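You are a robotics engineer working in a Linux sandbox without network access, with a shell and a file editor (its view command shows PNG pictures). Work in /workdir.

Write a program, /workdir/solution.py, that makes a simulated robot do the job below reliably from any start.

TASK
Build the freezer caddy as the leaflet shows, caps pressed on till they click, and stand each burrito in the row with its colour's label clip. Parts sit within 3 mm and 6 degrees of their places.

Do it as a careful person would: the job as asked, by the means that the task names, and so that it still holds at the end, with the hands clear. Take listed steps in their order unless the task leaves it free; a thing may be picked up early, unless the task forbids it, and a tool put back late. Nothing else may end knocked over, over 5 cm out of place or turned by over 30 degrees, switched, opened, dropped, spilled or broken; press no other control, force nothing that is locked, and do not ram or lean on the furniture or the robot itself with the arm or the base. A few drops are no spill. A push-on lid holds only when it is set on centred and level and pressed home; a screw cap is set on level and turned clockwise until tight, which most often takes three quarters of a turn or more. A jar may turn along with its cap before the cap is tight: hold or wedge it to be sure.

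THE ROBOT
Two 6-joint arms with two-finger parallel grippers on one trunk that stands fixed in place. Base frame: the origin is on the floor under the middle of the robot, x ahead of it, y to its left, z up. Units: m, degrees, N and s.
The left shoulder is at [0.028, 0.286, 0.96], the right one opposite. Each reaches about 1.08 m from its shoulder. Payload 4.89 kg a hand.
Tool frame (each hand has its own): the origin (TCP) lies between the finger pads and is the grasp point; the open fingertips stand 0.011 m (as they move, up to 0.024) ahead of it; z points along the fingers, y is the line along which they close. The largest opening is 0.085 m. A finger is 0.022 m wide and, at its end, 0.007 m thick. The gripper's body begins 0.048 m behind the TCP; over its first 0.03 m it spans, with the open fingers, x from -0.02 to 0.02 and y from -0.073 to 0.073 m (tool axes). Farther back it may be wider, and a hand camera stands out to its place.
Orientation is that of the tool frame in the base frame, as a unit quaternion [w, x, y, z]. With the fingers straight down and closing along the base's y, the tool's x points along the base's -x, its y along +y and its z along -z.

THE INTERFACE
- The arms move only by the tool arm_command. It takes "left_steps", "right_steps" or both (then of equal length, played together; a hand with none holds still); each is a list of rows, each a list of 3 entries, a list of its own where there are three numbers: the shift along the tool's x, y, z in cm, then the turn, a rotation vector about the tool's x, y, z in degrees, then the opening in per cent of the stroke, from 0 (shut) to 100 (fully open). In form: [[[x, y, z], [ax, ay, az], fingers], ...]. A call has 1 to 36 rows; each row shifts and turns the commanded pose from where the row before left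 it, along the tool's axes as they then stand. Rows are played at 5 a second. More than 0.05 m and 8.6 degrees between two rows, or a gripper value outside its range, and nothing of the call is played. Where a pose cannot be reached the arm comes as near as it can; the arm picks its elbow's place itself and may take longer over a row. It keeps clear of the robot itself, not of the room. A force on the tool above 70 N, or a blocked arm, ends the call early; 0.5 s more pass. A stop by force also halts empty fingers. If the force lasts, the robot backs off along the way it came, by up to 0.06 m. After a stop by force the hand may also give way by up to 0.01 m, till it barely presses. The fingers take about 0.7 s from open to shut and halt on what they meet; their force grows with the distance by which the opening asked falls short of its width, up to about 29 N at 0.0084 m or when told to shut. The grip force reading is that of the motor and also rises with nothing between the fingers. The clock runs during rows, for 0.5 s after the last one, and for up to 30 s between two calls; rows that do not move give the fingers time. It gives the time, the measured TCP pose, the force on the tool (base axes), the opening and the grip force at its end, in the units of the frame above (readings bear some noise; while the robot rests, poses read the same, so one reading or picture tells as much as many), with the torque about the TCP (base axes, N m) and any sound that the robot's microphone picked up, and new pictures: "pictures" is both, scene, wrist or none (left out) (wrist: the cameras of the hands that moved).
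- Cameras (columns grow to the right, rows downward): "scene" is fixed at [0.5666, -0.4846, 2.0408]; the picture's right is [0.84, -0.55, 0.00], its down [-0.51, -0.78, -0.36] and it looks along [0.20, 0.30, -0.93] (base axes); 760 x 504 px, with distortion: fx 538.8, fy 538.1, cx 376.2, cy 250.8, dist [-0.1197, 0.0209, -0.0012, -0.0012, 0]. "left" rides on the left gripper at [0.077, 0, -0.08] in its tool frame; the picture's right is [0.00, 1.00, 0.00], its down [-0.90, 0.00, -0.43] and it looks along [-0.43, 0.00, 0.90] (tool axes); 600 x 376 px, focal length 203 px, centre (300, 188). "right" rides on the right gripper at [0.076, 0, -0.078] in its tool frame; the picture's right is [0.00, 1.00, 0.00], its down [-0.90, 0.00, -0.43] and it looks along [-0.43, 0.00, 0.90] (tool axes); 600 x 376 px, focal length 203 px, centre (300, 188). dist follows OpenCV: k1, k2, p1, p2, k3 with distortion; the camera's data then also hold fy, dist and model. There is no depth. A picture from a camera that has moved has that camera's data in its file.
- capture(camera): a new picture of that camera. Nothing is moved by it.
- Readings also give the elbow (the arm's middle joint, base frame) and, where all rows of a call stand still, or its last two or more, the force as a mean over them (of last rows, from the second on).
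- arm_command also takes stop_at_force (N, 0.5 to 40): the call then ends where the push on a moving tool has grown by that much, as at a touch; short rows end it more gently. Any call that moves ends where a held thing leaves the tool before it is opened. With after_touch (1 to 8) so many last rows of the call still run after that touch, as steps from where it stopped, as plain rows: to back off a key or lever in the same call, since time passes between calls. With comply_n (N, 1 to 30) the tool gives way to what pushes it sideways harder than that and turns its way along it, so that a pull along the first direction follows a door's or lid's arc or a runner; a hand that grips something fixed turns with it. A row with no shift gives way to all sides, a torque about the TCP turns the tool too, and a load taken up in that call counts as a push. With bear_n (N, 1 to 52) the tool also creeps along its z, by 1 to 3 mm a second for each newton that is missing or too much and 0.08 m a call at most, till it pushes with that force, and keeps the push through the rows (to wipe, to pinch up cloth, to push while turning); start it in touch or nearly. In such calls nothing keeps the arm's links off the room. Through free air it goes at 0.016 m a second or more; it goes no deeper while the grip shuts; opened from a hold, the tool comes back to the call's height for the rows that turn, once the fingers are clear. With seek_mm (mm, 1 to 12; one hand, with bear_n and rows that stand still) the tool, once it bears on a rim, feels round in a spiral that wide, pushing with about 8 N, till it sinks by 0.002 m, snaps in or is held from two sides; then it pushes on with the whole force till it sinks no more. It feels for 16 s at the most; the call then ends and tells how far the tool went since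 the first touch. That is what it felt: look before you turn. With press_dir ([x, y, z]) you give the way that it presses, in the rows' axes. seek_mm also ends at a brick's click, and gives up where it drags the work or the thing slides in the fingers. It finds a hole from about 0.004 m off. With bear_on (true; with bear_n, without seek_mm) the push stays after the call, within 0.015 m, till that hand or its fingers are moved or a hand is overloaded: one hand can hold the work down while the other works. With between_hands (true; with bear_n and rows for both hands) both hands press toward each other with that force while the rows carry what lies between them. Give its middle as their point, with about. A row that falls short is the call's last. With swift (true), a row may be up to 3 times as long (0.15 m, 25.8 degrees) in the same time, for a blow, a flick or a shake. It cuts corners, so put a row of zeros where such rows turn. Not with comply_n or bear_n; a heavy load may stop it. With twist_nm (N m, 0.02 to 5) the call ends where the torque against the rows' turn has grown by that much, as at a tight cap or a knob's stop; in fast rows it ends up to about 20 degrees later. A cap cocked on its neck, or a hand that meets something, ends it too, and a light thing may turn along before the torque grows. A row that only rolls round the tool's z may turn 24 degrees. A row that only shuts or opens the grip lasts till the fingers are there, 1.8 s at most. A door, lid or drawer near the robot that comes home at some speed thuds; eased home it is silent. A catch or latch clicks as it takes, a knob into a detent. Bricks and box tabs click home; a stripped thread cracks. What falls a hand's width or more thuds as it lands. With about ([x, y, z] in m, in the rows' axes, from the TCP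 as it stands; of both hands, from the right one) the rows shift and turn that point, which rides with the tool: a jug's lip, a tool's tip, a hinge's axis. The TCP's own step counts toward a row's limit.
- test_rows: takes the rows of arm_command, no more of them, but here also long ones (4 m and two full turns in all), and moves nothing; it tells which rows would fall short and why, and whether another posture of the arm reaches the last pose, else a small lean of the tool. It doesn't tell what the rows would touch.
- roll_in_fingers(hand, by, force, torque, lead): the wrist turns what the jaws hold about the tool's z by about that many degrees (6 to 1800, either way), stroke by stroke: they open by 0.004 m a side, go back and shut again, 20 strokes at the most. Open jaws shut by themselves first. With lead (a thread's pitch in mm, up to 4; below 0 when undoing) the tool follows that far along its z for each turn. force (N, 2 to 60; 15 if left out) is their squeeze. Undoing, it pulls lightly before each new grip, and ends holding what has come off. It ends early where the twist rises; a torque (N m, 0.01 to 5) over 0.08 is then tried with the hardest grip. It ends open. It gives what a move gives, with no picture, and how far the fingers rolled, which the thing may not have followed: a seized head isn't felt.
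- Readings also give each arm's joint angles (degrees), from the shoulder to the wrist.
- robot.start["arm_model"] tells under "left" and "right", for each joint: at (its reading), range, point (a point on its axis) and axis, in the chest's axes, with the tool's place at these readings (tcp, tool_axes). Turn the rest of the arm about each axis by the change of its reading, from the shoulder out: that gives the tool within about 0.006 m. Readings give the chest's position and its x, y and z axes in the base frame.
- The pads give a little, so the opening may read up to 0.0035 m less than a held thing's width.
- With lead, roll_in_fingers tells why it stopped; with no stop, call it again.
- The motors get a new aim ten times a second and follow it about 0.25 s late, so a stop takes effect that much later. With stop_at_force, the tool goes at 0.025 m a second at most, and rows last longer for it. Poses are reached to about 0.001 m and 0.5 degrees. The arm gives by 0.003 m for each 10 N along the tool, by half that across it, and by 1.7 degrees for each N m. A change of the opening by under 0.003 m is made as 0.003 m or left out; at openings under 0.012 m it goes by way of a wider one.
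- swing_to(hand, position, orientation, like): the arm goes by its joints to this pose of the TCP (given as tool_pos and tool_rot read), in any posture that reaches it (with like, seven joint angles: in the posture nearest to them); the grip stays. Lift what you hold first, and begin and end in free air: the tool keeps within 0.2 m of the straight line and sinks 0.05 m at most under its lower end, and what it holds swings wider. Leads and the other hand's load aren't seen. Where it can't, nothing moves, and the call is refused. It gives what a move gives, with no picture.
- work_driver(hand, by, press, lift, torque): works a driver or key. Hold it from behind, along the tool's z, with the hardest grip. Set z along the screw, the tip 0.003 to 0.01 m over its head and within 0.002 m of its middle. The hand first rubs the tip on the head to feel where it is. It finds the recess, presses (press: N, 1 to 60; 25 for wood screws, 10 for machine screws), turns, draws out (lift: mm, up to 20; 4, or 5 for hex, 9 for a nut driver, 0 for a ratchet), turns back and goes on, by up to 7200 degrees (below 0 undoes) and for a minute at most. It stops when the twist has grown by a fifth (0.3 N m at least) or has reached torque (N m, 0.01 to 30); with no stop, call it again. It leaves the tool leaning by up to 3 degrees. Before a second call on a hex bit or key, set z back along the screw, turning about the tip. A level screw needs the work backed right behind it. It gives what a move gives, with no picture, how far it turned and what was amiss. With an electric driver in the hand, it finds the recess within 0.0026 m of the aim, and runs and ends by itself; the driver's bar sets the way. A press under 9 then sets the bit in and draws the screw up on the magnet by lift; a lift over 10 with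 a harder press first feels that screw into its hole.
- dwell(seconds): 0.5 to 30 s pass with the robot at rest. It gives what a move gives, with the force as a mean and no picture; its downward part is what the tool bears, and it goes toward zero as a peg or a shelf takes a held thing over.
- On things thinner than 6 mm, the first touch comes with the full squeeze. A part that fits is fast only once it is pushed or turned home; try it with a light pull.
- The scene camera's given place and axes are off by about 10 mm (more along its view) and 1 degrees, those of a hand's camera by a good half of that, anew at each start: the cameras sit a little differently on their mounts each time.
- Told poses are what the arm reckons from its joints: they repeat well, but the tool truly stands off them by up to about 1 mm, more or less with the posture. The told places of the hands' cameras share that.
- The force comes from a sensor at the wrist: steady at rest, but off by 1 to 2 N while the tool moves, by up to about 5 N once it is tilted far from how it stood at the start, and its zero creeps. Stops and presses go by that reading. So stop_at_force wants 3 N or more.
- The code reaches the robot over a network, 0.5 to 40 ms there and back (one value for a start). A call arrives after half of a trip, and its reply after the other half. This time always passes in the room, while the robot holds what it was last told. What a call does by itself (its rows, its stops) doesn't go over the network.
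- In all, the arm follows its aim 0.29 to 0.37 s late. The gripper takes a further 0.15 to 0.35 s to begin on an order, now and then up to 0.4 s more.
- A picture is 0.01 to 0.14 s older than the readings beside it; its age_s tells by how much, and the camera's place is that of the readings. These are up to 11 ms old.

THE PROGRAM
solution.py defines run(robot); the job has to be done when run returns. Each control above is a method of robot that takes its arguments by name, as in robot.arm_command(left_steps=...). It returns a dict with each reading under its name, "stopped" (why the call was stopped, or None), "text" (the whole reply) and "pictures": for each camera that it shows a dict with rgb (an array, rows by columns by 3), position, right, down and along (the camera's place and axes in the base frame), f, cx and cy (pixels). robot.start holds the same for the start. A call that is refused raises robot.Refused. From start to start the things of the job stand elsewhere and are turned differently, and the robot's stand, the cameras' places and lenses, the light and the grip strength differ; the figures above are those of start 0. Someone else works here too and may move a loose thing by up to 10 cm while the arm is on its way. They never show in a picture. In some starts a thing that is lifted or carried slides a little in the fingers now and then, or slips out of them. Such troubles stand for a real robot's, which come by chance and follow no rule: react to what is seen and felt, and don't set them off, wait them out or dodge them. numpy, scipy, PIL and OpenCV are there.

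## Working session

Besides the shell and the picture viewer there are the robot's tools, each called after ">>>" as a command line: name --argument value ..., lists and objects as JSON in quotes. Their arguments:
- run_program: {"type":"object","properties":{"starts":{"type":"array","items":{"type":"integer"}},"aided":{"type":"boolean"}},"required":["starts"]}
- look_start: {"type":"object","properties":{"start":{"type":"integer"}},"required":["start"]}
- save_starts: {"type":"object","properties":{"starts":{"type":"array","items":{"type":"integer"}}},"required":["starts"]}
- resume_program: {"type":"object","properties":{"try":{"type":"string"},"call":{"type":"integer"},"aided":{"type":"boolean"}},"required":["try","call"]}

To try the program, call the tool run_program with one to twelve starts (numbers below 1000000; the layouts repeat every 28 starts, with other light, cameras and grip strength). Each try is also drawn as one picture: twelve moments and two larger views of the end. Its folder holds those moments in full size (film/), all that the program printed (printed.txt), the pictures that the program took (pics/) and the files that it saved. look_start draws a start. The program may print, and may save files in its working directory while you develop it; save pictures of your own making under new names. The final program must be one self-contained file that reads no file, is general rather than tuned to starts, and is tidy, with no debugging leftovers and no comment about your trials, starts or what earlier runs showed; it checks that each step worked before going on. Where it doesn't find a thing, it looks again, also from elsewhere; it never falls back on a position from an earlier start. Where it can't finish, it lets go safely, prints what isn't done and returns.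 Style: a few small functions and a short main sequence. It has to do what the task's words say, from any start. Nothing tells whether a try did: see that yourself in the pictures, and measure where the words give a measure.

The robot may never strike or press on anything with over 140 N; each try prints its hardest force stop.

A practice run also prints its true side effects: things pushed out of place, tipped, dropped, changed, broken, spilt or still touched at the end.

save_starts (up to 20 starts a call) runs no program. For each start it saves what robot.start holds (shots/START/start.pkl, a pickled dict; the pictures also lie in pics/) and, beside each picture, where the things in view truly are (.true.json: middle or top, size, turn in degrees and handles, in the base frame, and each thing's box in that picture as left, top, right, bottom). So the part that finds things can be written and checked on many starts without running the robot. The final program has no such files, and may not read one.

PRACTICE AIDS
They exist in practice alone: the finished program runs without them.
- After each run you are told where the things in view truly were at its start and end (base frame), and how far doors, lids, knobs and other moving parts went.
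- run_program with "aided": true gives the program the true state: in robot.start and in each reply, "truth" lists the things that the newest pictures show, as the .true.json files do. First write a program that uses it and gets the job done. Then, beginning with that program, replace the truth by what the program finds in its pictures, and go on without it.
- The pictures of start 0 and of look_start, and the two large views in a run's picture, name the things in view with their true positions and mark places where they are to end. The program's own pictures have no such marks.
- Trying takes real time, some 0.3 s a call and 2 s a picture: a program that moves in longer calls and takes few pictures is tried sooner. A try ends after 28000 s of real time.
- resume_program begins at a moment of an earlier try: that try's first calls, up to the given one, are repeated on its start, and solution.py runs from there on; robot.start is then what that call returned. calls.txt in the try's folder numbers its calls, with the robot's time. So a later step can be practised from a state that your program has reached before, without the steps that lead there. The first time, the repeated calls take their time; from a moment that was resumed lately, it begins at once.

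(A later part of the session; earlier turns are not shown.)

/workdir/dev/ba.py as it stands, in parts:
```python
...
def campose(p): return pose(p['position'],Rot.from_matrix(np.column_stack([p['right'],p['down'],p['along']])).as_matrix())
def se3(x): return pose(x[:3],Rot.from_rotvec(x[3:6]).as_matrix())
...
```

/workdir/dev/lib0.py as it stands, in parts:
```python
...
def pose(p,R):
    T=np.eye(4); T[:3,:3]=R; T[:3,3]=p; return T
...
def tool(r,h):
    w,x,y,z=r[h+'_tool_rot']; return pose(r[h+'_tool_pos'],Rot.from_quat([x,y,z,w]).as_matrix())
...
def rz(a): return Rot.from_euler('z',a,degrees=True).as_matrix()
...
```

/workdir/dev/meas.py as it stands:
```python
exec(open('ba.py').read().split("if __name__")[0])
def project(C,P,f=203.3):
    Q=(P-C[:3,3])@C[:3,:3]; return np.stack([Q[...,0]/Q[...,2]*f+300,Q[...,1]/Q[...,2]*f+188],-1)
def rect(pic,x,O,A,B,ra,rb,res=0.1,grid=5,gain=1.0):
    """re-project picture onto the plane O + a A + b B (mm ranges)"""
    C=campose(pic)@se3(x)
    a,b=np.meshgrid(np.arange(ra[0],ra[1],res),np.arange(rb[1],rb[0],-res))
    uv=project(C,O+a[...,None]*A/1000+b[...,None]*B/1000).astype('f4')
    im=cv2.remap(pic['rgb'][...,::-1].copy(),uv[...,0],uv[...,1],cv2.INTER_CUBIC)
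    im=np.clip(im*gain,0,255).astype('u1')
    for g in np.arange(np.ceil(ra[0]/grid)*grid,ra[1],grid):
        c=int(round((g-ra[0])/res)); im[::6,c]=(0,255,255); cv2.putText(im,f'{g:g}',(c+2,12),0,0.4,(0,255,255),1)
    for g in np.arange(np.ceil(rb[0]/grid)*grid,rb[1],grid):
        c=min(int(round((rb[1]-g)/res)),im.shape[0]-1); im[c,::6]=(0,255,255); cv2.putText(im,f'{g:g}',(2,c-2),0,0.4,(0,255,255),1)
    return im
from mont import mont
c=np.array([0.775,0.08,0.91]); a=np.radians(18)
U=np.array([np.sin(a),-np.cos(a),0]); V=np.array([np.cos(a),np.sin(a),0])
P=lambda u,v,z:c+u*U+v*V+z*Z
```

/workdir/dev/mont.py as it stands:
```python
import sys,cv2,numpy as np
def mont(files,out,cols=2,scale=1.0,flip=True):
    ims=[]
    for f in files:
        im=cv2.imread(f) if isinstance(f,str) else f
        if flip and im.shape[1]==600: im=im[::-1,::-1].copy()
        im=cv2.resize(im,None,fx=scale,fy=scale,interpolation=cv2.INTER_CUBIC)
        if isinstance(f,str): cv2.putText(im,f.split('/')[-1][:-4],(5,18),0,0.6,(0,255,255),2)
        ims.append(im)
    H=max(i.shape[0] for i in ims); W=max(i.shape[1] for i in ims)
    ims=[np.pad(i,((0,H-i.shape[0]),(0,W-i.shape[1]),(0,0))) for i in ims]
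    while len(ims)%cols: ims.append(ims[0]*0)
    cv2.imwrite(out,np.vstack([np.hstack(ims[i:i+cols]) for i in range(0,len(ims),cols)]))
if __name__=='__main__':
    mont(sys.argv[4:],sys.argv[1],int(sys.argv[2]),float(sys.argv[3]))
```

View /workdir/v/a.png

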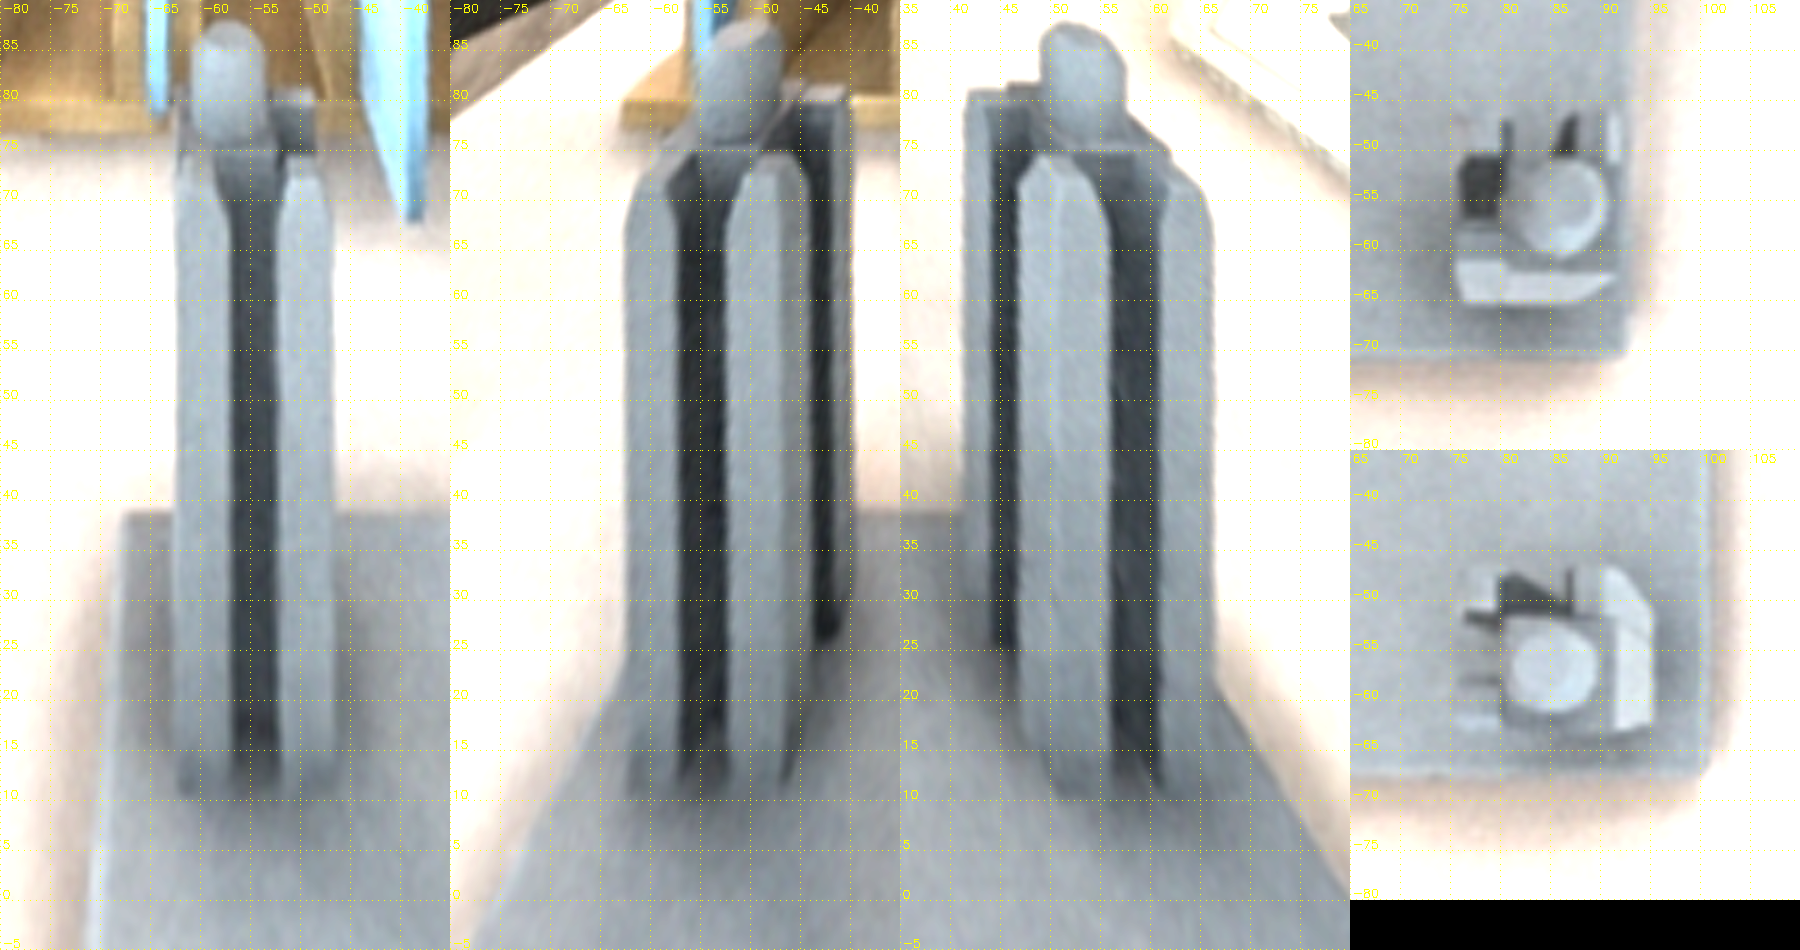

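```bash
cd /workdir/dev; cat > m2.py <<'E'
exec(open('meas.py').read())
import itertools
def block(x0,x1,y0,y1,z0,z1): return np.array(list(itertools.product((x0,x1),(y0,y1),(z0,z1))),float)
def lathe(prof,x=0,y=0,n=24):
    a=np.arange(n)*2*np.pi/n
    return np.vstack([np.column_stack([x+r*np.cos(a),y+r*np.sin(a),z+0*a]) for r,z in prof])
def xf(T,P): return P@T[:3,:3].T+T[:3,3]
def samples(pieces,T,C,sp=3):
    out=[]; hulls=[]
    for k,Vv in enumerate(pieces):
        Q=xf(np.linalg.inv(C)@T,Vv)
        if Q[:,2].min()<0.01: hulls.append(None); continue
        uv=project(C,xf(T,Vv)); idx=cv2.convexHull(uv.astype('f4'),returnPoints=False)[:,0]; hulls.append(uv[idx].astype('f4'))
        cen=uv.mean(0)
        for i,j in zip(idx,np.roll(idx,-1)):
            d=uv[j]-uv[i]; l=np.hypot(*d); n=np.array([d[1],-d[0]])/l
            if n@(uv[i]-cen)<0: n=-n
            m=max(1,int(min(l,900)/sp))
            for w in (np.arange(m)+0.5)/m: out.append((k,i,j,w,*n))
    S=np.array(out); uv=project(C,xf(T,pts(pieces,S))); ok=(uv>4).all(1)&(uv<[595,371]).all(1)
    for s in np.flatnonzero(ok):
        q=uv[s]+2*S[s,4:6]
        ok[s]=all(h is None or k==S[s,0] or cv2.pointPolygonTest(h,tuple(q),True)<-1.5 for k,h in enumerate(hulls))
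    return S[ok]
def pts(pieces,S):
    off=np.cumsum([0]+[len(p) for p in pieces]); A=np.vstack(pieces); k=off[S[:,0].astype(int)]
    return A[k+S[:,1].astype(int)]*(1-S[:,3:4])+A[k+S[:,2].astype(int)]*S[:,3:4]
def search(ch,uv,n,R):
    t=np.arange(-R-1,R+1.01,0.25); g=0
    for o in (-1,0,1):
        q=uv[:,None]+t[None,:,None]*n[:,None]+o*n[:,None,::-1]*[1,-1]
        g=g+cv2.remap(ch,q[...,0].astype('f4'),q[...,1].astype('f4'),cv2.INTER_CUBIC)/3
    d=g[:,:-6]-g[:,6:]; tt=t[3:-3]; i=d[:,1:-1].argmax(1)+1; r=np.arange(len(i))
    a,b,c_=d[r,i-1],d[r,i],d[r,i+1]
    return tt[i]+0.25*np.clip(0.5*(a-c_)/np.minimum(a-2*b+c_,-1e-9),-1,1),b
def gmask(pic):
    g=cv2.blur(pic['rgb'].mean(2),(3,3))<50; g[:205]=0
    return cv2.dilate(cv2.morphologyEx(g.astype('u1'),cv2.MORPH_OPEN,np.ones((9,9))),np.ones((13,13)))
def fit(par,free,views,build,chan,thr,Rs=(5,3,2,1.5,1.5),draw=None,mask=gmask):
    """build(par,i)->(pieces,T,C)"""
    chs=[chan(v['rgb'].astype('f4')) for v in views]; ms=[mask(v) for v in views]
    for R in Rs:
        obs=[]
        for i,v in enumerate(views):
            pc,T,C=build(par,i); S=samples(pc,T,C); uv=project(C,xf(T,pts(pc,S)))
            t,s=search(chs[i],uv,S[:,4:6],R); ok=(s>thr)&(ms[i][uv[:,1].astype(int),uv[:,0].astype(int)]==0)
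            obs.append((S[ok],(uv+t[:,None]*S[:,4:6])[ok]))
        def res(x):
            p=dict(par); p.update(zip(free,x)); r=[]
            for i,(S,q) in enumerate(obs):
                pc,T,C=build(p,i); r.append(((project(C,xf(T,pts(pc,S)))-q)*S[:,4:6]).sum(1)+p.get('bias',0))
            return np.r_[np.concatenate(r),(x-x0)*0.02]
        x0=np.array([par[k] for k in free],float)
        s=least_squares(res,x0,loss='cauchy',f_scale=R/5); par.update(zip(free,s.x))
    r=res(s.x); sd=np.sqrt(np.diag(np.linalg.inv(s.jac.T@s.jac)))*0.3
    print('n',len(r),'med',np.median(abs(r)).round(3),' '.join(f'{k}={par[k]:.2f}({e:.2f})' for k,e in zip(free,sd)))
    if draw:
        ims=[]
        for i,(S,q) in enumerate(obs):
            pc,T,C=build(par,i); im=cv2.resize(views[i]['rgb'][...,::-1],None,fx=2,fy=2,interpolation=cv2.INTER_CUBIC); uv=project(C,xf(T,pts(pc,S))); e=((uv-q)*S[:,4:6]).sum(1)+par.get('bias',0)
            for p_,e_ in zip(uv,e): cv2.circle(im,tuple(np.round(p_*2+0.5).astype(int)),1,(0,255,0) if abs(e_)<0.4 else (0,0,255) if e_>0 else (255,0,0),-1)
            ims.append(im)
        mont(ims[:draw],'../v/a.png',2,0.75,False)
    return par
def base(p):
    pc=[block(-100,100,-72,72,0,p['th'])]
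    for sx,sy in itertools.product((-1,1),(-1,1)):
        x,y=sx*p['px'],sy*p['py']; w=p['pw']; ch=p['ch']
        pc.append(np.vstack([block(x-w,x+w,y-w,y+w,p['th'],p['ph']-5),block(x-w+ch,x+w-ch,y-w+ch,y+w-ch,p['ph']-5,p['ph'])]))
        r=p['pr']; pc.append(lathe([(r,p['ph']),(r,p['top']-p['dome']),(r*0.87,p['top']-p['dome']*0.5),(r*0.5,p['top']-p['dome']*0.134),(0.01,p['top'])],sx*p['gx'],sy*p['gy']))
    return [v/1000 for v in pc]
def mount(p,h): return se3(np.r_[[p[h+k]/1000 for k in 'xyz'],[np.radians(p[h+k]) for k in 'abc']])
if __name__=='__main__':
    L=pickle.load(open('../runs/005_start3/log.pkl','rb')); X=pickle.load(open('cal3.pkl','rb'))
    L=[l for l in L if l['tag'] in ('cal','post')]
    par=dict(th=8,px=85,py=56,pw=8,ch=1,ph=72,pr=4,top=81,dome=4,gx=85,gy=56,bx=0,by=0,bz=0,ba=0,bias=0,lx=0,ly=0,lz=0)
    for h in X:
        par.update({h+k:v for k,v in zip('xyzabc',np.r_[X[h][:3]*1000,np.degrees(X[h][3:6])])})
    def build(p,i):
        h=L[i]['cam']; o=np.array([p['lx'],p['ly'],p['lz']])*(h=='left')
        return base(p),pose(c+(np.array([p['bx'],p['by'],p['bz']])+o)/1000,rz(-72+p['ba'])),campose(L[i]['pic'])@mount(p,h)
    free=[k for k in par]
    fit(par,free,[l['pic'] for l in L],build,lambda im:-im.mean(2),12,draw=6)
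    pickle.dump(par,open('par3.pkl','wb'))
E
time python3 m2.py
```

```text
n 4406 med 0.23 th=12.53(0.39) px=84.29(0.03) py=56.18(0.02) pw=7.97(0.01) ch=0.31(0.03) ph=73.19(0.38) pr=4.23(0.05) top=83.91(0.38) dome=4.58(0.21) gx=86.12(0.04) gy=57.99(0.04) bx=1.60(0.02) by=0.76(0.02) bz=-1.64(0.39) ba=-0.28(0.01) bias=-0.28(0.02) lx=-1.21(0.02) ly=0.38(0.03) lz=0.65(0.10) rightx=4.95(0.04) righty=7.27(0.08) rightz=-2.37(0.05) righta=0.12(0.02) rightb=0.36(0.01) rightc=0.55(0.01) leftx=-1.14(0.07) lefty=-2.75(0.09) leftz=3.70(0.07) lefta=-0.19(0.02) leftb=0.26(0.02) leftc=-0.24(0.01)
real	0m18.087s
user	0m21.942s
sys	0m0.373s
```

View /workdir/v/a.png

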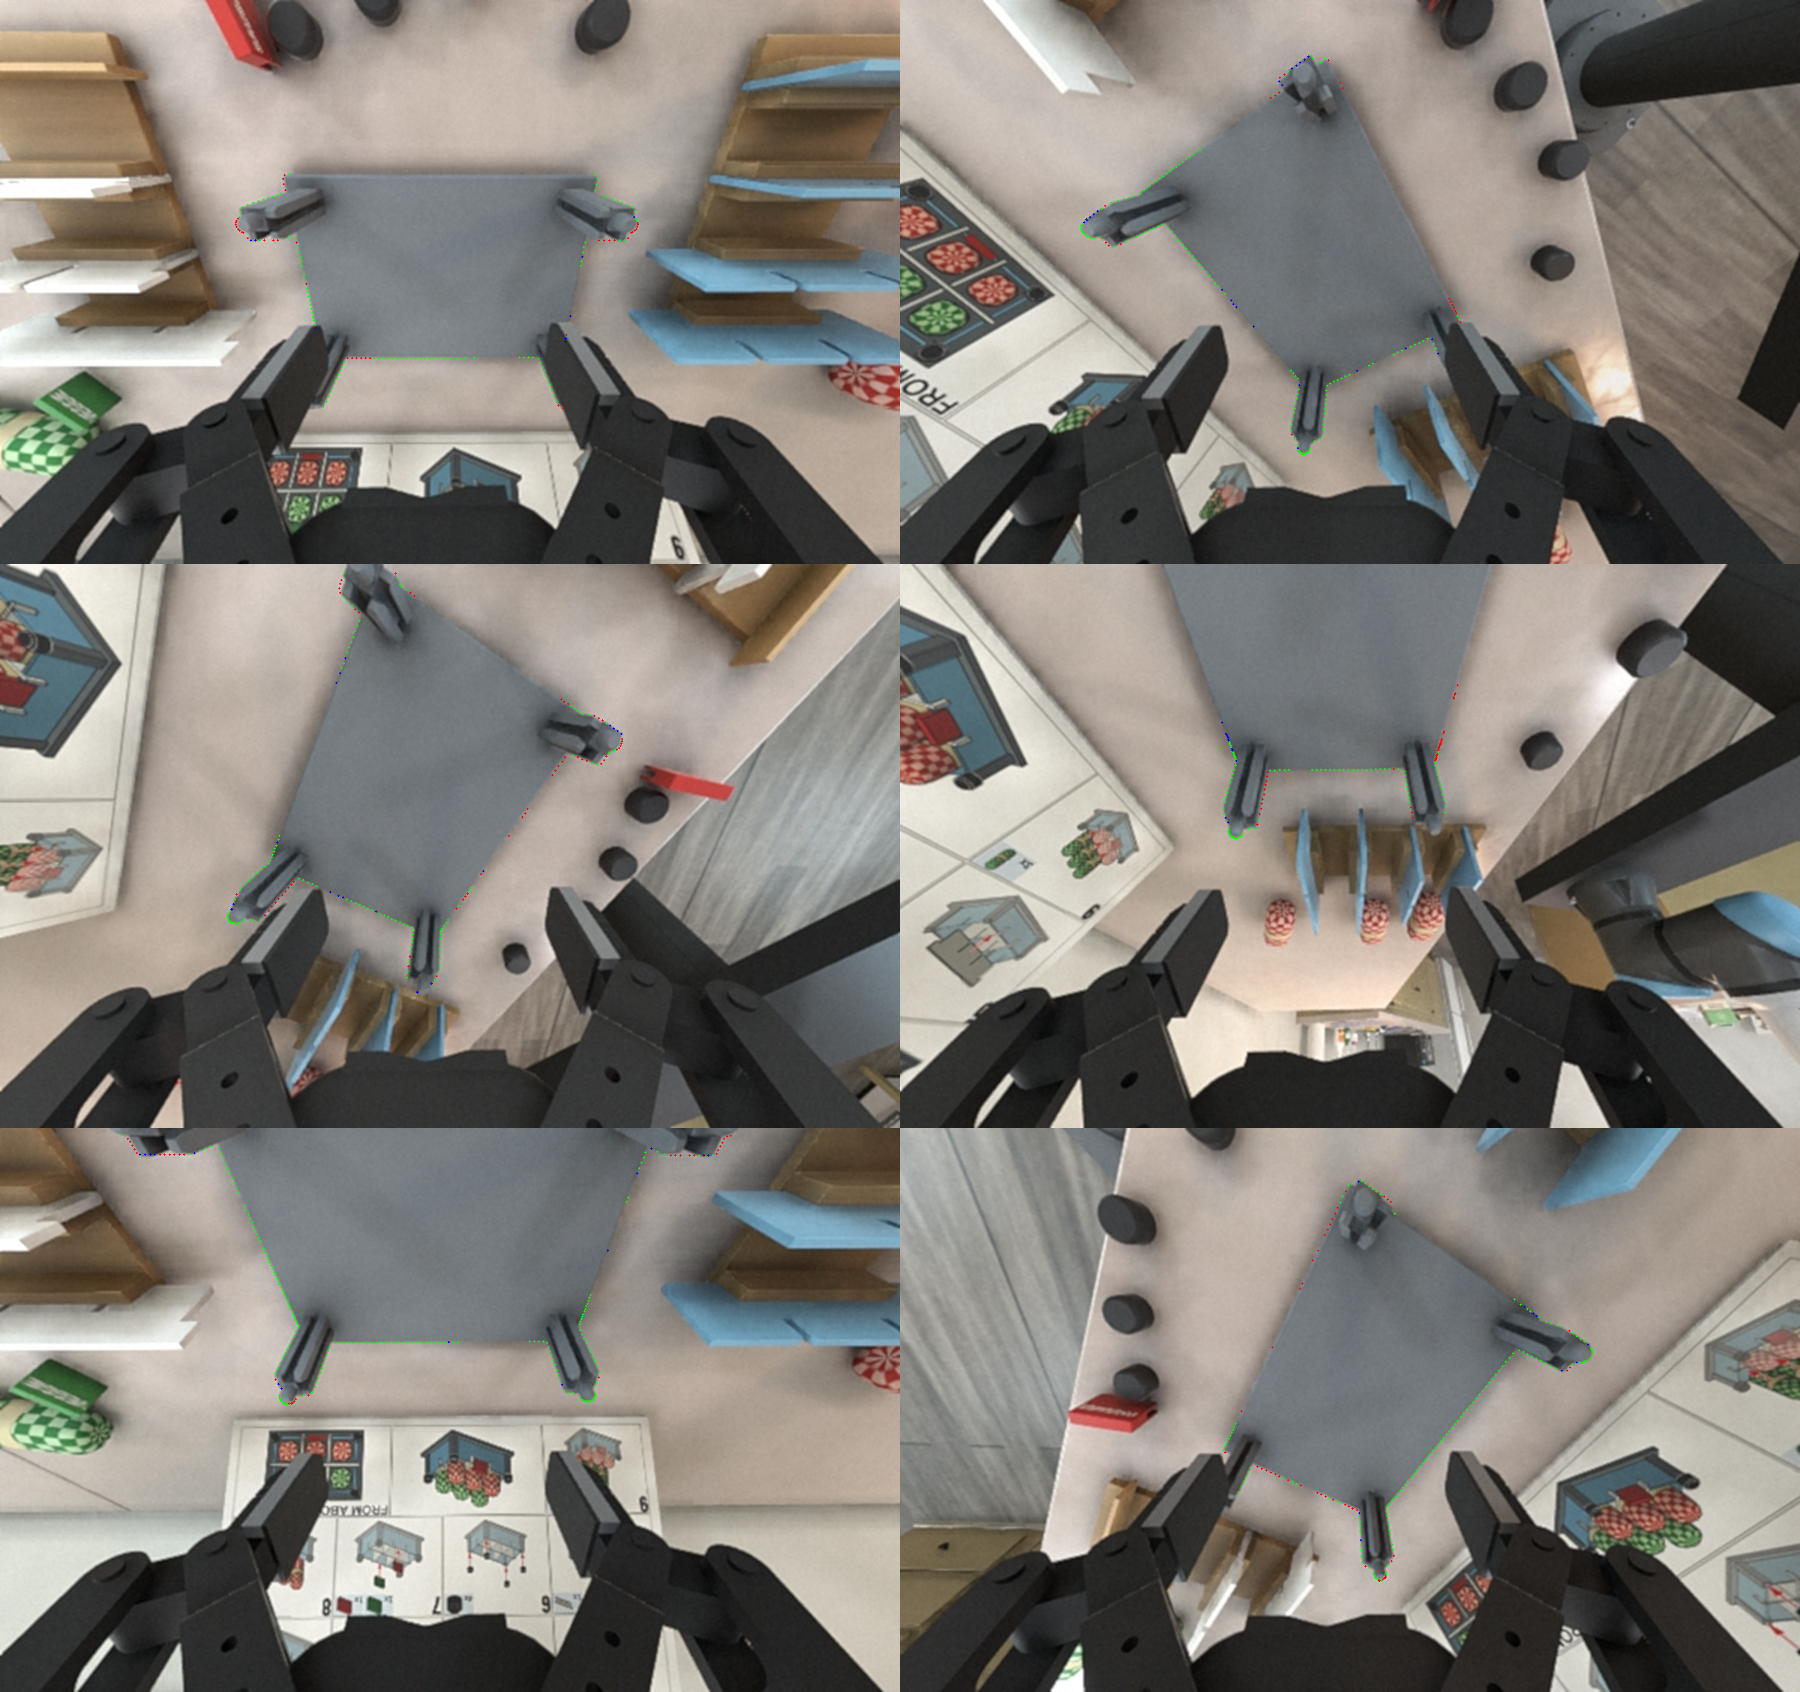

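```bash
cd /workdir/dev; cat > m3.py <<'E'
exec(open('m2.py').read().split("if __name__")[0])
L=pickle.load(open('../runs/005_start3/log.pkl','rb')); par=pickle.load(open('par3.pkl','rb'))
X={h:np.r_[[par[h+k]/1000 for k in 'xyz'],[np.radians(par[h+k]) for k in 'abc']] for h in ('left','right')}
for l in L[:22:3]:
    h=l['cam']; E=np.linalg.inv(tool(l['r'],h))@campose(l['pic']); print(h,np.round(E[:3,3]*1000,2),np.round(np.degrees(Rot.from_matrix(E[:3,:3]).as_rotvec()),2))
ims=[]
for l in L:
    if l['tag'] in('side shown','long shown'):
        o='left' if l['cam']=='right' else 'right'; T=tool(l['r'],o); s=1 if o=='left' else -1
        ims.append(rect(l['pic'],X[l['cam']],T[:3,3]+T[:3,1]*0.002*-s,T[:3,0],-T[:3,2],(-100,100),(-60,20 if o=='right' else 100),res=0.125,gain=1.5 if o=='left' else 1.3))
cv2.imwrite('../v/a.png',np.vstack(ims))
E
python3 m3.py
```

```text
right [ 7.684e+01 -2.000e-02 -7.917e+01] [-20.1  -20.02  88.35]
right [ 77.47  -0.75 -79.56] [-20.07 -20.04  88.33]
right [ 77.03   0.16 -79.52] [-20.03 -19.87  88.34]
right [ 76.72  -0.37 -79.14] [-20.06 -19.96  88.27]
right [ 77.47  -0.47 -79.44] [-19.98 -20.03  88.26]
left [ 77.27   0.95 -80.16] [-20.   -19.96  88.27]
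left [ 76.23   0.72 -79.94] [-20.05 -20.05  88.45]
left [ 76.46  -0.96 -80.64] [-20.02 -20.    88.35]
```

View /workdir/v/a.png

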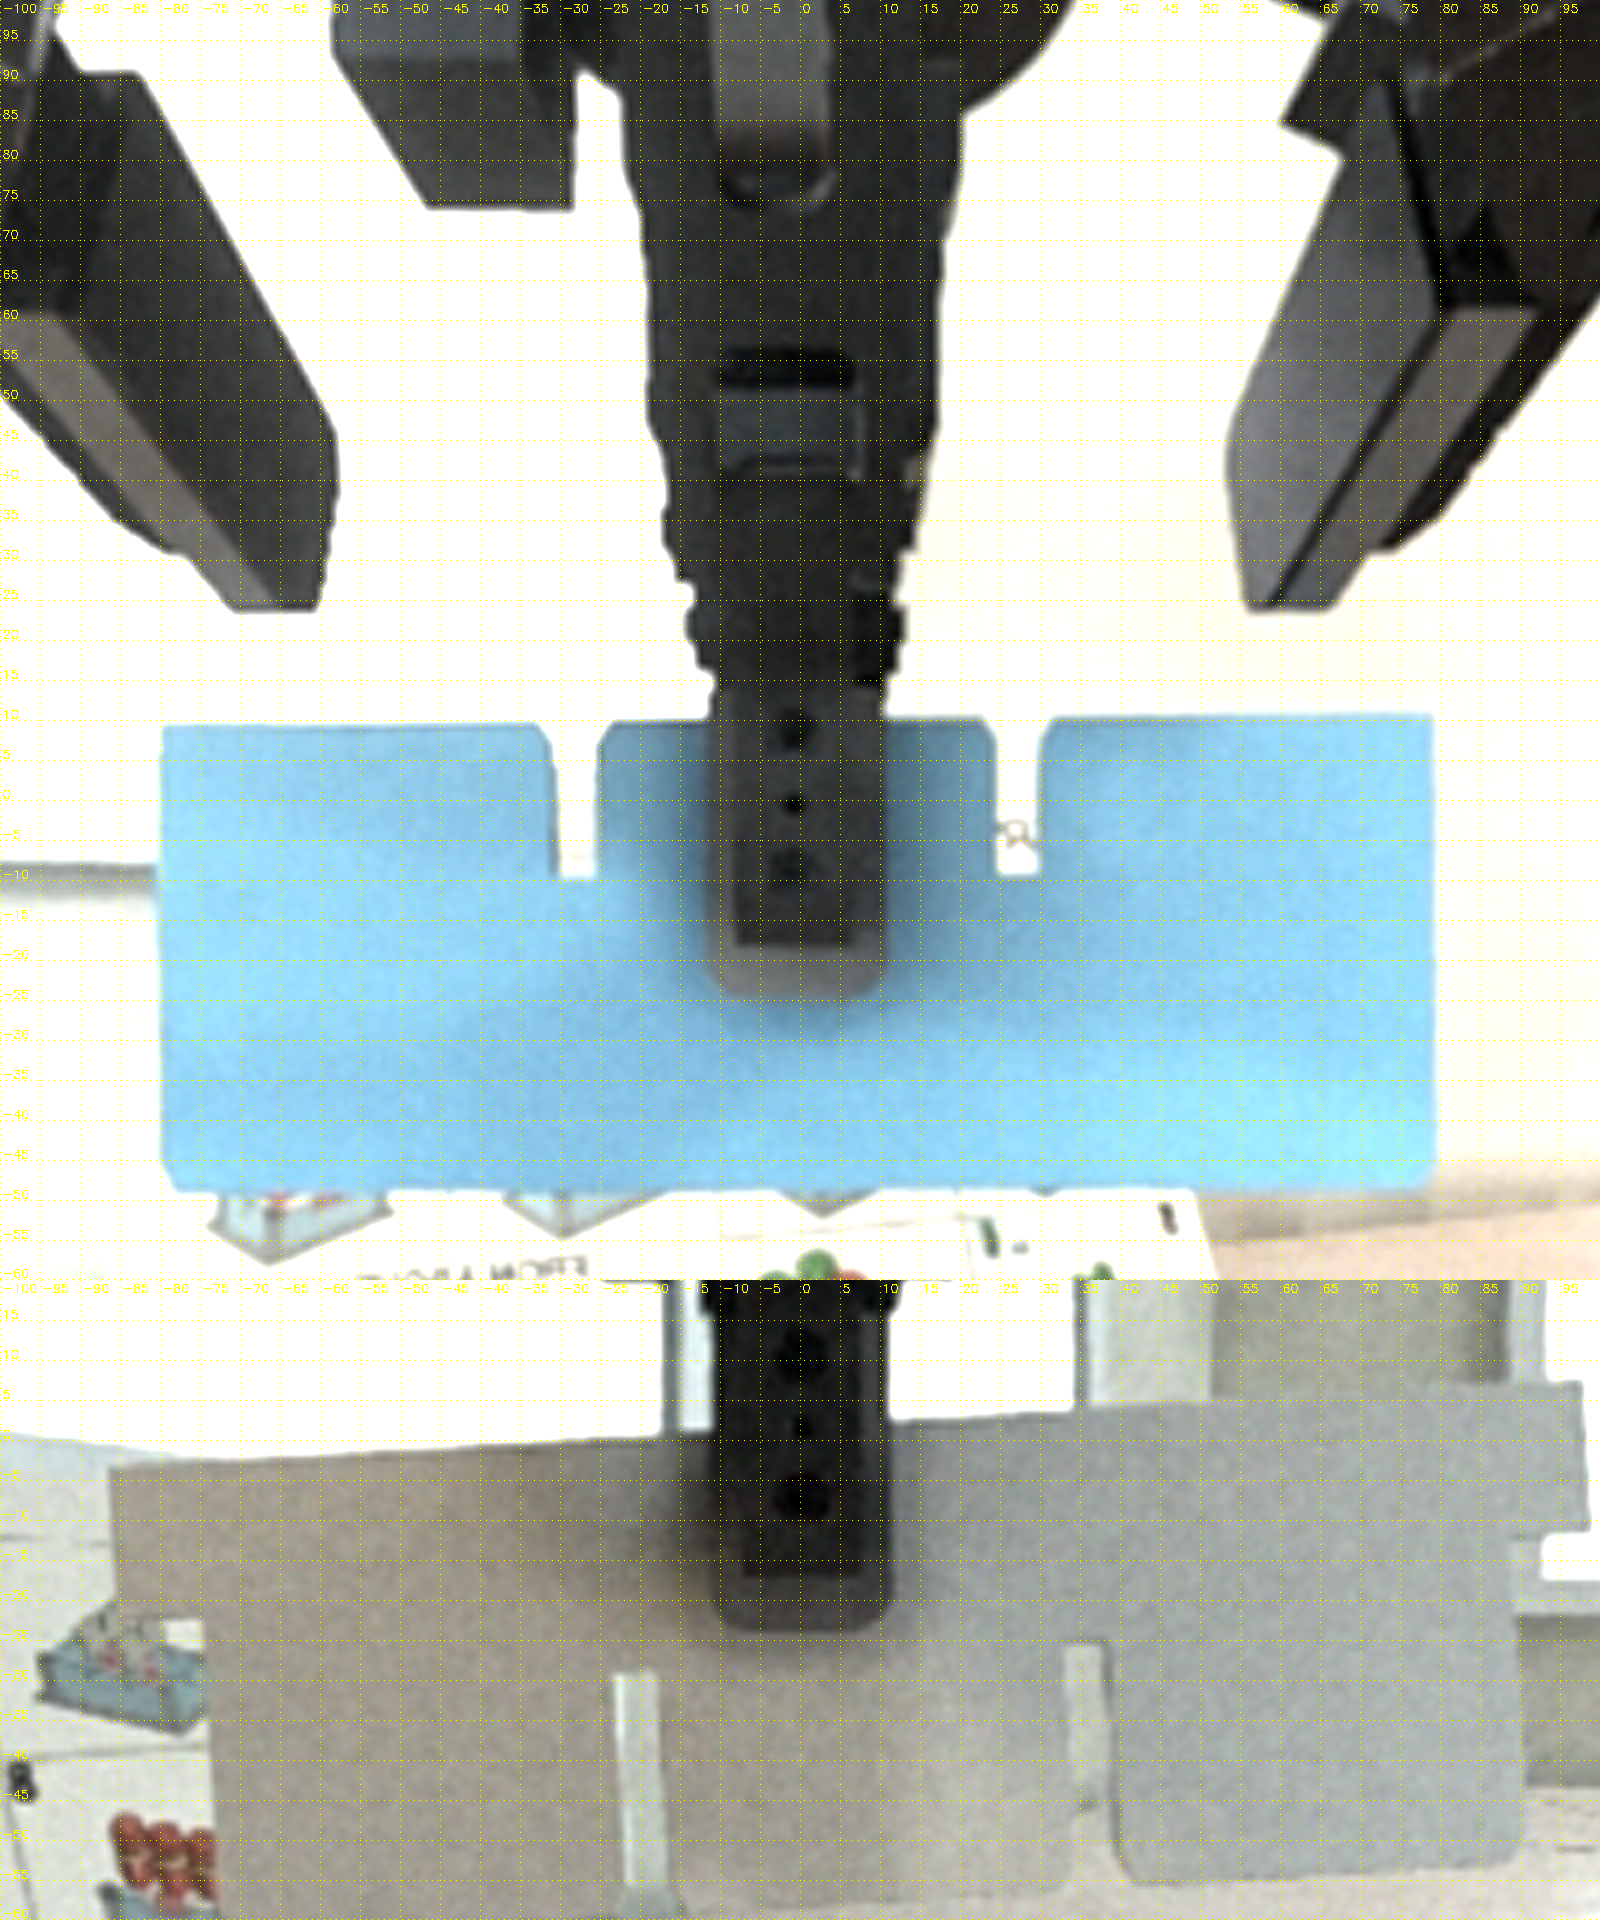

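```bash
cd /workdir/dev; cat > m4.py <<'E'
exec(open('m2.py').read().split("if __name__")[0])
np.set_printoptions(suppress=True,linewidth=200)
L=pickle.load(open('../runs/005_start3/log.pkl','rb'))
for h in ('right','left'):
    ls=[l for l in L if l['cam']==h]
    A=np.vstack([np.hstack([tool(l['r'],h)[:3,:3],np.eye(3)]) for l in ls]); y=np.concatenate([l['pic']['position']-tool(l['r'],h)[:3,3] for l in ls])
    x=np.linalg.lstsq(A,y,rcond=None)[0]; print(h,x*1000)
    x0=np.linalg.lstsq(A[:,:3],y,rcond=None)[0]; print(x0*1000)
    for l,e,e0 in zip(ls,(y-A@x).reshape(-1,3),(y-A[:,:3]@x0).reshape(-1,3)): print(l['tag'],np.round(e*1000,2),np.round(e0*1000,2),l['r'][h+'_joint angles'])
E
python3 m4.py
```

```text
right [ 76.94447072   0.01131999 -79.80249521   0.46802461  -0.07446128  -0.49179444]
[ 77.04671956  -0.27985247 -79.33813761]
cal [-0.36  0.07 -0.14] [ 0.12  0.31 -0.17] [26.4, 59.2, 0.0, 15.4, 74.4, 90.1, 8.2]
cal [-0.1   0.06  0.11] [0.1  0.15 0.08] [26.4, 58.7, 0.0, 16.4, 75.2, 90.2, -51.4]
cal [-0.08 -0.1  -0.2 ] [ 0.11 -0.33 -0.23] [26.4, 58.8, 0.0, 16.2, 75.1, 90.1, -111.7]
cal [ 0.36 -0.01  0.01] [ 0.6  -0.31 -0.03] [21.3, 58.5, 0.0, 19.1, 79.0, 59.8, -86.3]
cal [ 0.27 -0.04  0.28] [0.55 0.12 0.26] [26.9, 46.8, 0.0, 45.2, 116.9, 93.7, 8.1]
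cal [-0.1  -0.03  0.52] [0.64 0.04 0.5 ] [26.4, 58.8, 0.0, 16.3, 75.3, 90.2, 68.2]
cal [-0.32  0.15  0.21] [ 0.44 -0.03  0.18] [26.4, 59.5, 0.0, 14.9, 74.2, 90.1, 118.3]
post [0.31 0.05 0.03] [0.79 0.29 0.01] [20.5, 57.1, 0.0, 21.9, 78.7, 90.0, 2.7]
post [0.12 0.41 0.17] [0.59 0.64 0.14] [20.5, 48.8, 0.0, 37.7, 86.7, 90.0, 2.2]
post [ 0.07 -0.16 -0.06] [ 0.38  0.03 -0.08] [20.7, 51.6, 0.0, 39.1, 110.7, 91.2, 2.4]
post [0.11 0.01 0.03] [ 0.28 -0.06  0.  ] [24.5, 46.2, 0.0, 42.3, 88.6, 89.7, -83.4]
post [-0.22 -0.16  0.05] [-0.   -0.42  0.02] [25.5, 47.1, 0.0, 44.5, 95.1, 65.5, -81.7]
post [ 0.04  0.06 -0.12] [ 0.3  -0.31 -0.19] [23.5, 46.0, 0.0, 51.7, 102.5, 50.3, -82.8]
post [ 0.34 -0.04  0.28] [ 0.6  -0.41  0.21] [23.1, 57.4, 0.0, 30.5, 92.3, 50.3, -83.3]
side shown [-0.04  0.05 -0.11] [-0.07 -0.02 -0.35] [16.6, 14.9, 0.0, 108.9, 193.4, 72.9, -6.3]
end shown [ 0.19 -0.04 -0.12] [ 0.16 -0.11 -0.36] [16.5, 14.9, 0.0, 108.9, 193.4, 72.6, -6.1]
long pre [-0.17 -0.19 -0.02] [-0.01 -0.25 -0.04] [11.1, 60.7, 0.0, 17.2, 77.9, 90.2, -96.8]
long grasp [-0.38 -0.35 -0.02] [-0.21 -0.41 -0.04] [11.0, 60.0, 0.0, 24.1, 82.9, 89.9, -96.9]
long held [-0.48 -0.15 -1.02] [-0.31 -0.21 -1.04] [11.0, 60.0, 0.0, 24.1, 82.9, 89.9, -96.9]
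short pre [0.21 0.14 0.27] [0.36 0.07 0.25] [10.2, 38.4, 0.0, 58.0, 96.4, 90.2, -98.0]
short grasp [ 0.18  0.09 -0.2 ] [ 0.34  0.02 -0.22] [10.0, 39.3, 0.0, 62.4, 101.7, 89.8, -97.7]
short held [0.06 0.18 0.02] [ 0.22  0.11 -0.01] [10.2, 38.2, 0.0, 46.7, 85.0, 90.3, -97.9]
left [ 76.92940237   0.03762624 -79.9382899    0.33400839   0.8426624    0.40304966]
[ 77.06396205   0.53568852 -80.3451038 ]
cal [ 0.01 -0.19  0.01] [0.63 0.22 0.01] [16.4, 40.0, 0.0, 50.5, 90.6, 89.8, 34.5]
cal [ 0.02  0.07 -0.18] [ 0.12  0.45 -0.19] [16.5, 40.2, 0.0, 50.0, 90.1, 90.1, -25.4]
cal [-0.21 -0.13 -0.13] [-0.39  0.69 -0.13] [16.4, 40.0, 0.0, 50.5, 90.6, 89.8, -85.5]
cal [-0.11  0.19  0.14] [-0.15  0.57  0.26] [11.2, 36.0, 0.0, 62.9, 114.3, 64.4, -57.0]
cal [ 0.06 -0.   -0.1 ] [ 0.83  0.46 -0.01] [18.9, 35.5, 0.0, 63.7, 120.0, 104.7, 34.0]
cal [-0.11  0.18 -0.21] [ 0.37  0.55 -0.23] [15.2, 46.2, 0.0, 34.6, 63.9, 79.1, 31.5]
cal [-0.12 -0.28  0.04] [0.73 0.59 0.03] [16.5, 40.1, 0.0, 50.4, 90.5, 89.9, 94.5]
cal [0.16 0.14 0.3 ] [0.81 1.4  0.3 ] [16.6, 40.2, 0.0, 50.1, 90.1, 90.1, 144.6]
side pre [-0.14  0.02  0.04] [-0.24  0.58  0.04] [-1.6, 26.4, 0.0, 76.9, 103.7, 89.9, -73.7]
side grasp [ 0.19 -0.01  0.03] [0.09 0.54 0.03] [-1.6, 28.2, 0.0, 80.5, 108.4, 89.7, -73.7]
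side held [-0.11  0.06 -0.21] [-0.21  0.62 -0.22] [-1.3, 25.2, 0.0, 66.8, 91.8, 90.2, -73.5]
end pre [ 0.09 -0.12  0.19] [-0.01  0.44  0.19] [3.0, 9.5, 0.0, 99.8, 109.5, 90.0, -69.2]
end grasp [ 0.2  -0.15 -0.15] [ 0.11  0.41 -0.15] [3.1, 11.6, 0.0, 103.5, 115.0, 89.9, -68.7]
end held [-0.1   0.05  0.15] [-0.19  0.61  0.15] [3.0, 7.0, 0.0, 90.6, 97.5, 89.9, -68.8]
long shown [-0.02  0.21  0.15] [0.37 0.4  0.55] [16.1, 14.4, 0.0, 109.7, 193.6, 71.8, -6.6]
short shown [ 0.18 -0.03 -0.08] [0.57 0.16 0.32] [16.1, 14.1, 0.0, 109.9, 193.8, 72.1, -6.6]
```

```bash
cd /workdir/dev; cat > m5.py <<'E'
exec(open('m2.py').read().split("if __name__")[0])
L=pickle.load(open('../runs/005_start3/log.pkl','rb')); par0=pickle.load(open('par3.pkl','rb'))
X={h:np.r_[[par0[h+k]/1000 for k in 'xyz'],[np.radians(par0[h+k]) for k in 'abc']] for h in ('left','right')}
R=[l['pic'] for l in L if l['cam']=='right' and l['tag'] in('cal','post')]
# caps: leftmost one near u=-0.088, v=-0.148
def cap(p): return [lathe([(p['r'],0),(p['r'],p['h']-p['ch']),(p['r']-p['ch'],p['h'])],n=32)/1000]
for u,v in ((-88,-146),(-22,-170)):
    par=dict(r=11,h=16,ch=1,u=u,v=v,z=0,bias=0)
    views=[R[i] for i in (1,2,3,10,11,12,13) if ((lambda q:(q>25).all() and q[0]<575 and q[1]<215)(project(campose(R[i])@se3(X['right']),P(u/1000,v/1000,0))))]
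    print(len(views))
    build=lambda p,i:(cap(p),pose(P(p['u']/1000,p['v']/1000,p['z']/1000),np.eye(3)),campose(views[i])@se3(X['right']))
    fit(par,['u','v'],views,build,lambda im:-im.mean(2),12,Rs=(10,8,5))
    fit(par,['u','v','r','h','z','ch'],views,build,lambda im:-im.mean(2),12,Rs=(3,2,2,1.5,1.5),draw=4)
ims=[rect(R[12],X['right'],P(-0.185,0,0),V,Z,(-150,60),(-10,80),res=0.15,grid=10,gain=1.3)]
Ll=[l for l in L if l['cam']=='left']
ims.append(rect(Ll[8]['pic'],X['left'],P(-0.265,0,0),V,Z,(-150,60),(-10,80),res=0.15,grid=10,gain=1.6))
cv2.imwrite('../v/b.png',np.vstack(ims))
E
python3 m5.py
```

```text
5
n 209 med 0.616 u=-87.96(0.04) v=-147.05(0.05)
n 214 med 0.167 u=-88.29(0.11) v=-147.01(0.12) r=11.76(0.04) h=18.49(0.42) z=0.34(0.16) ch=4.18(0.48)
4
n 143 med 0.501 u=-20.91(0.05) v=-170.96(0.05)
n 143 med 0.121 u=-21.23(0.08) v=-171.69(0.16) r=11.72(0.04) h=19.91(2.30) z=-0.31(0.25) ch=5.77(2.36)
```

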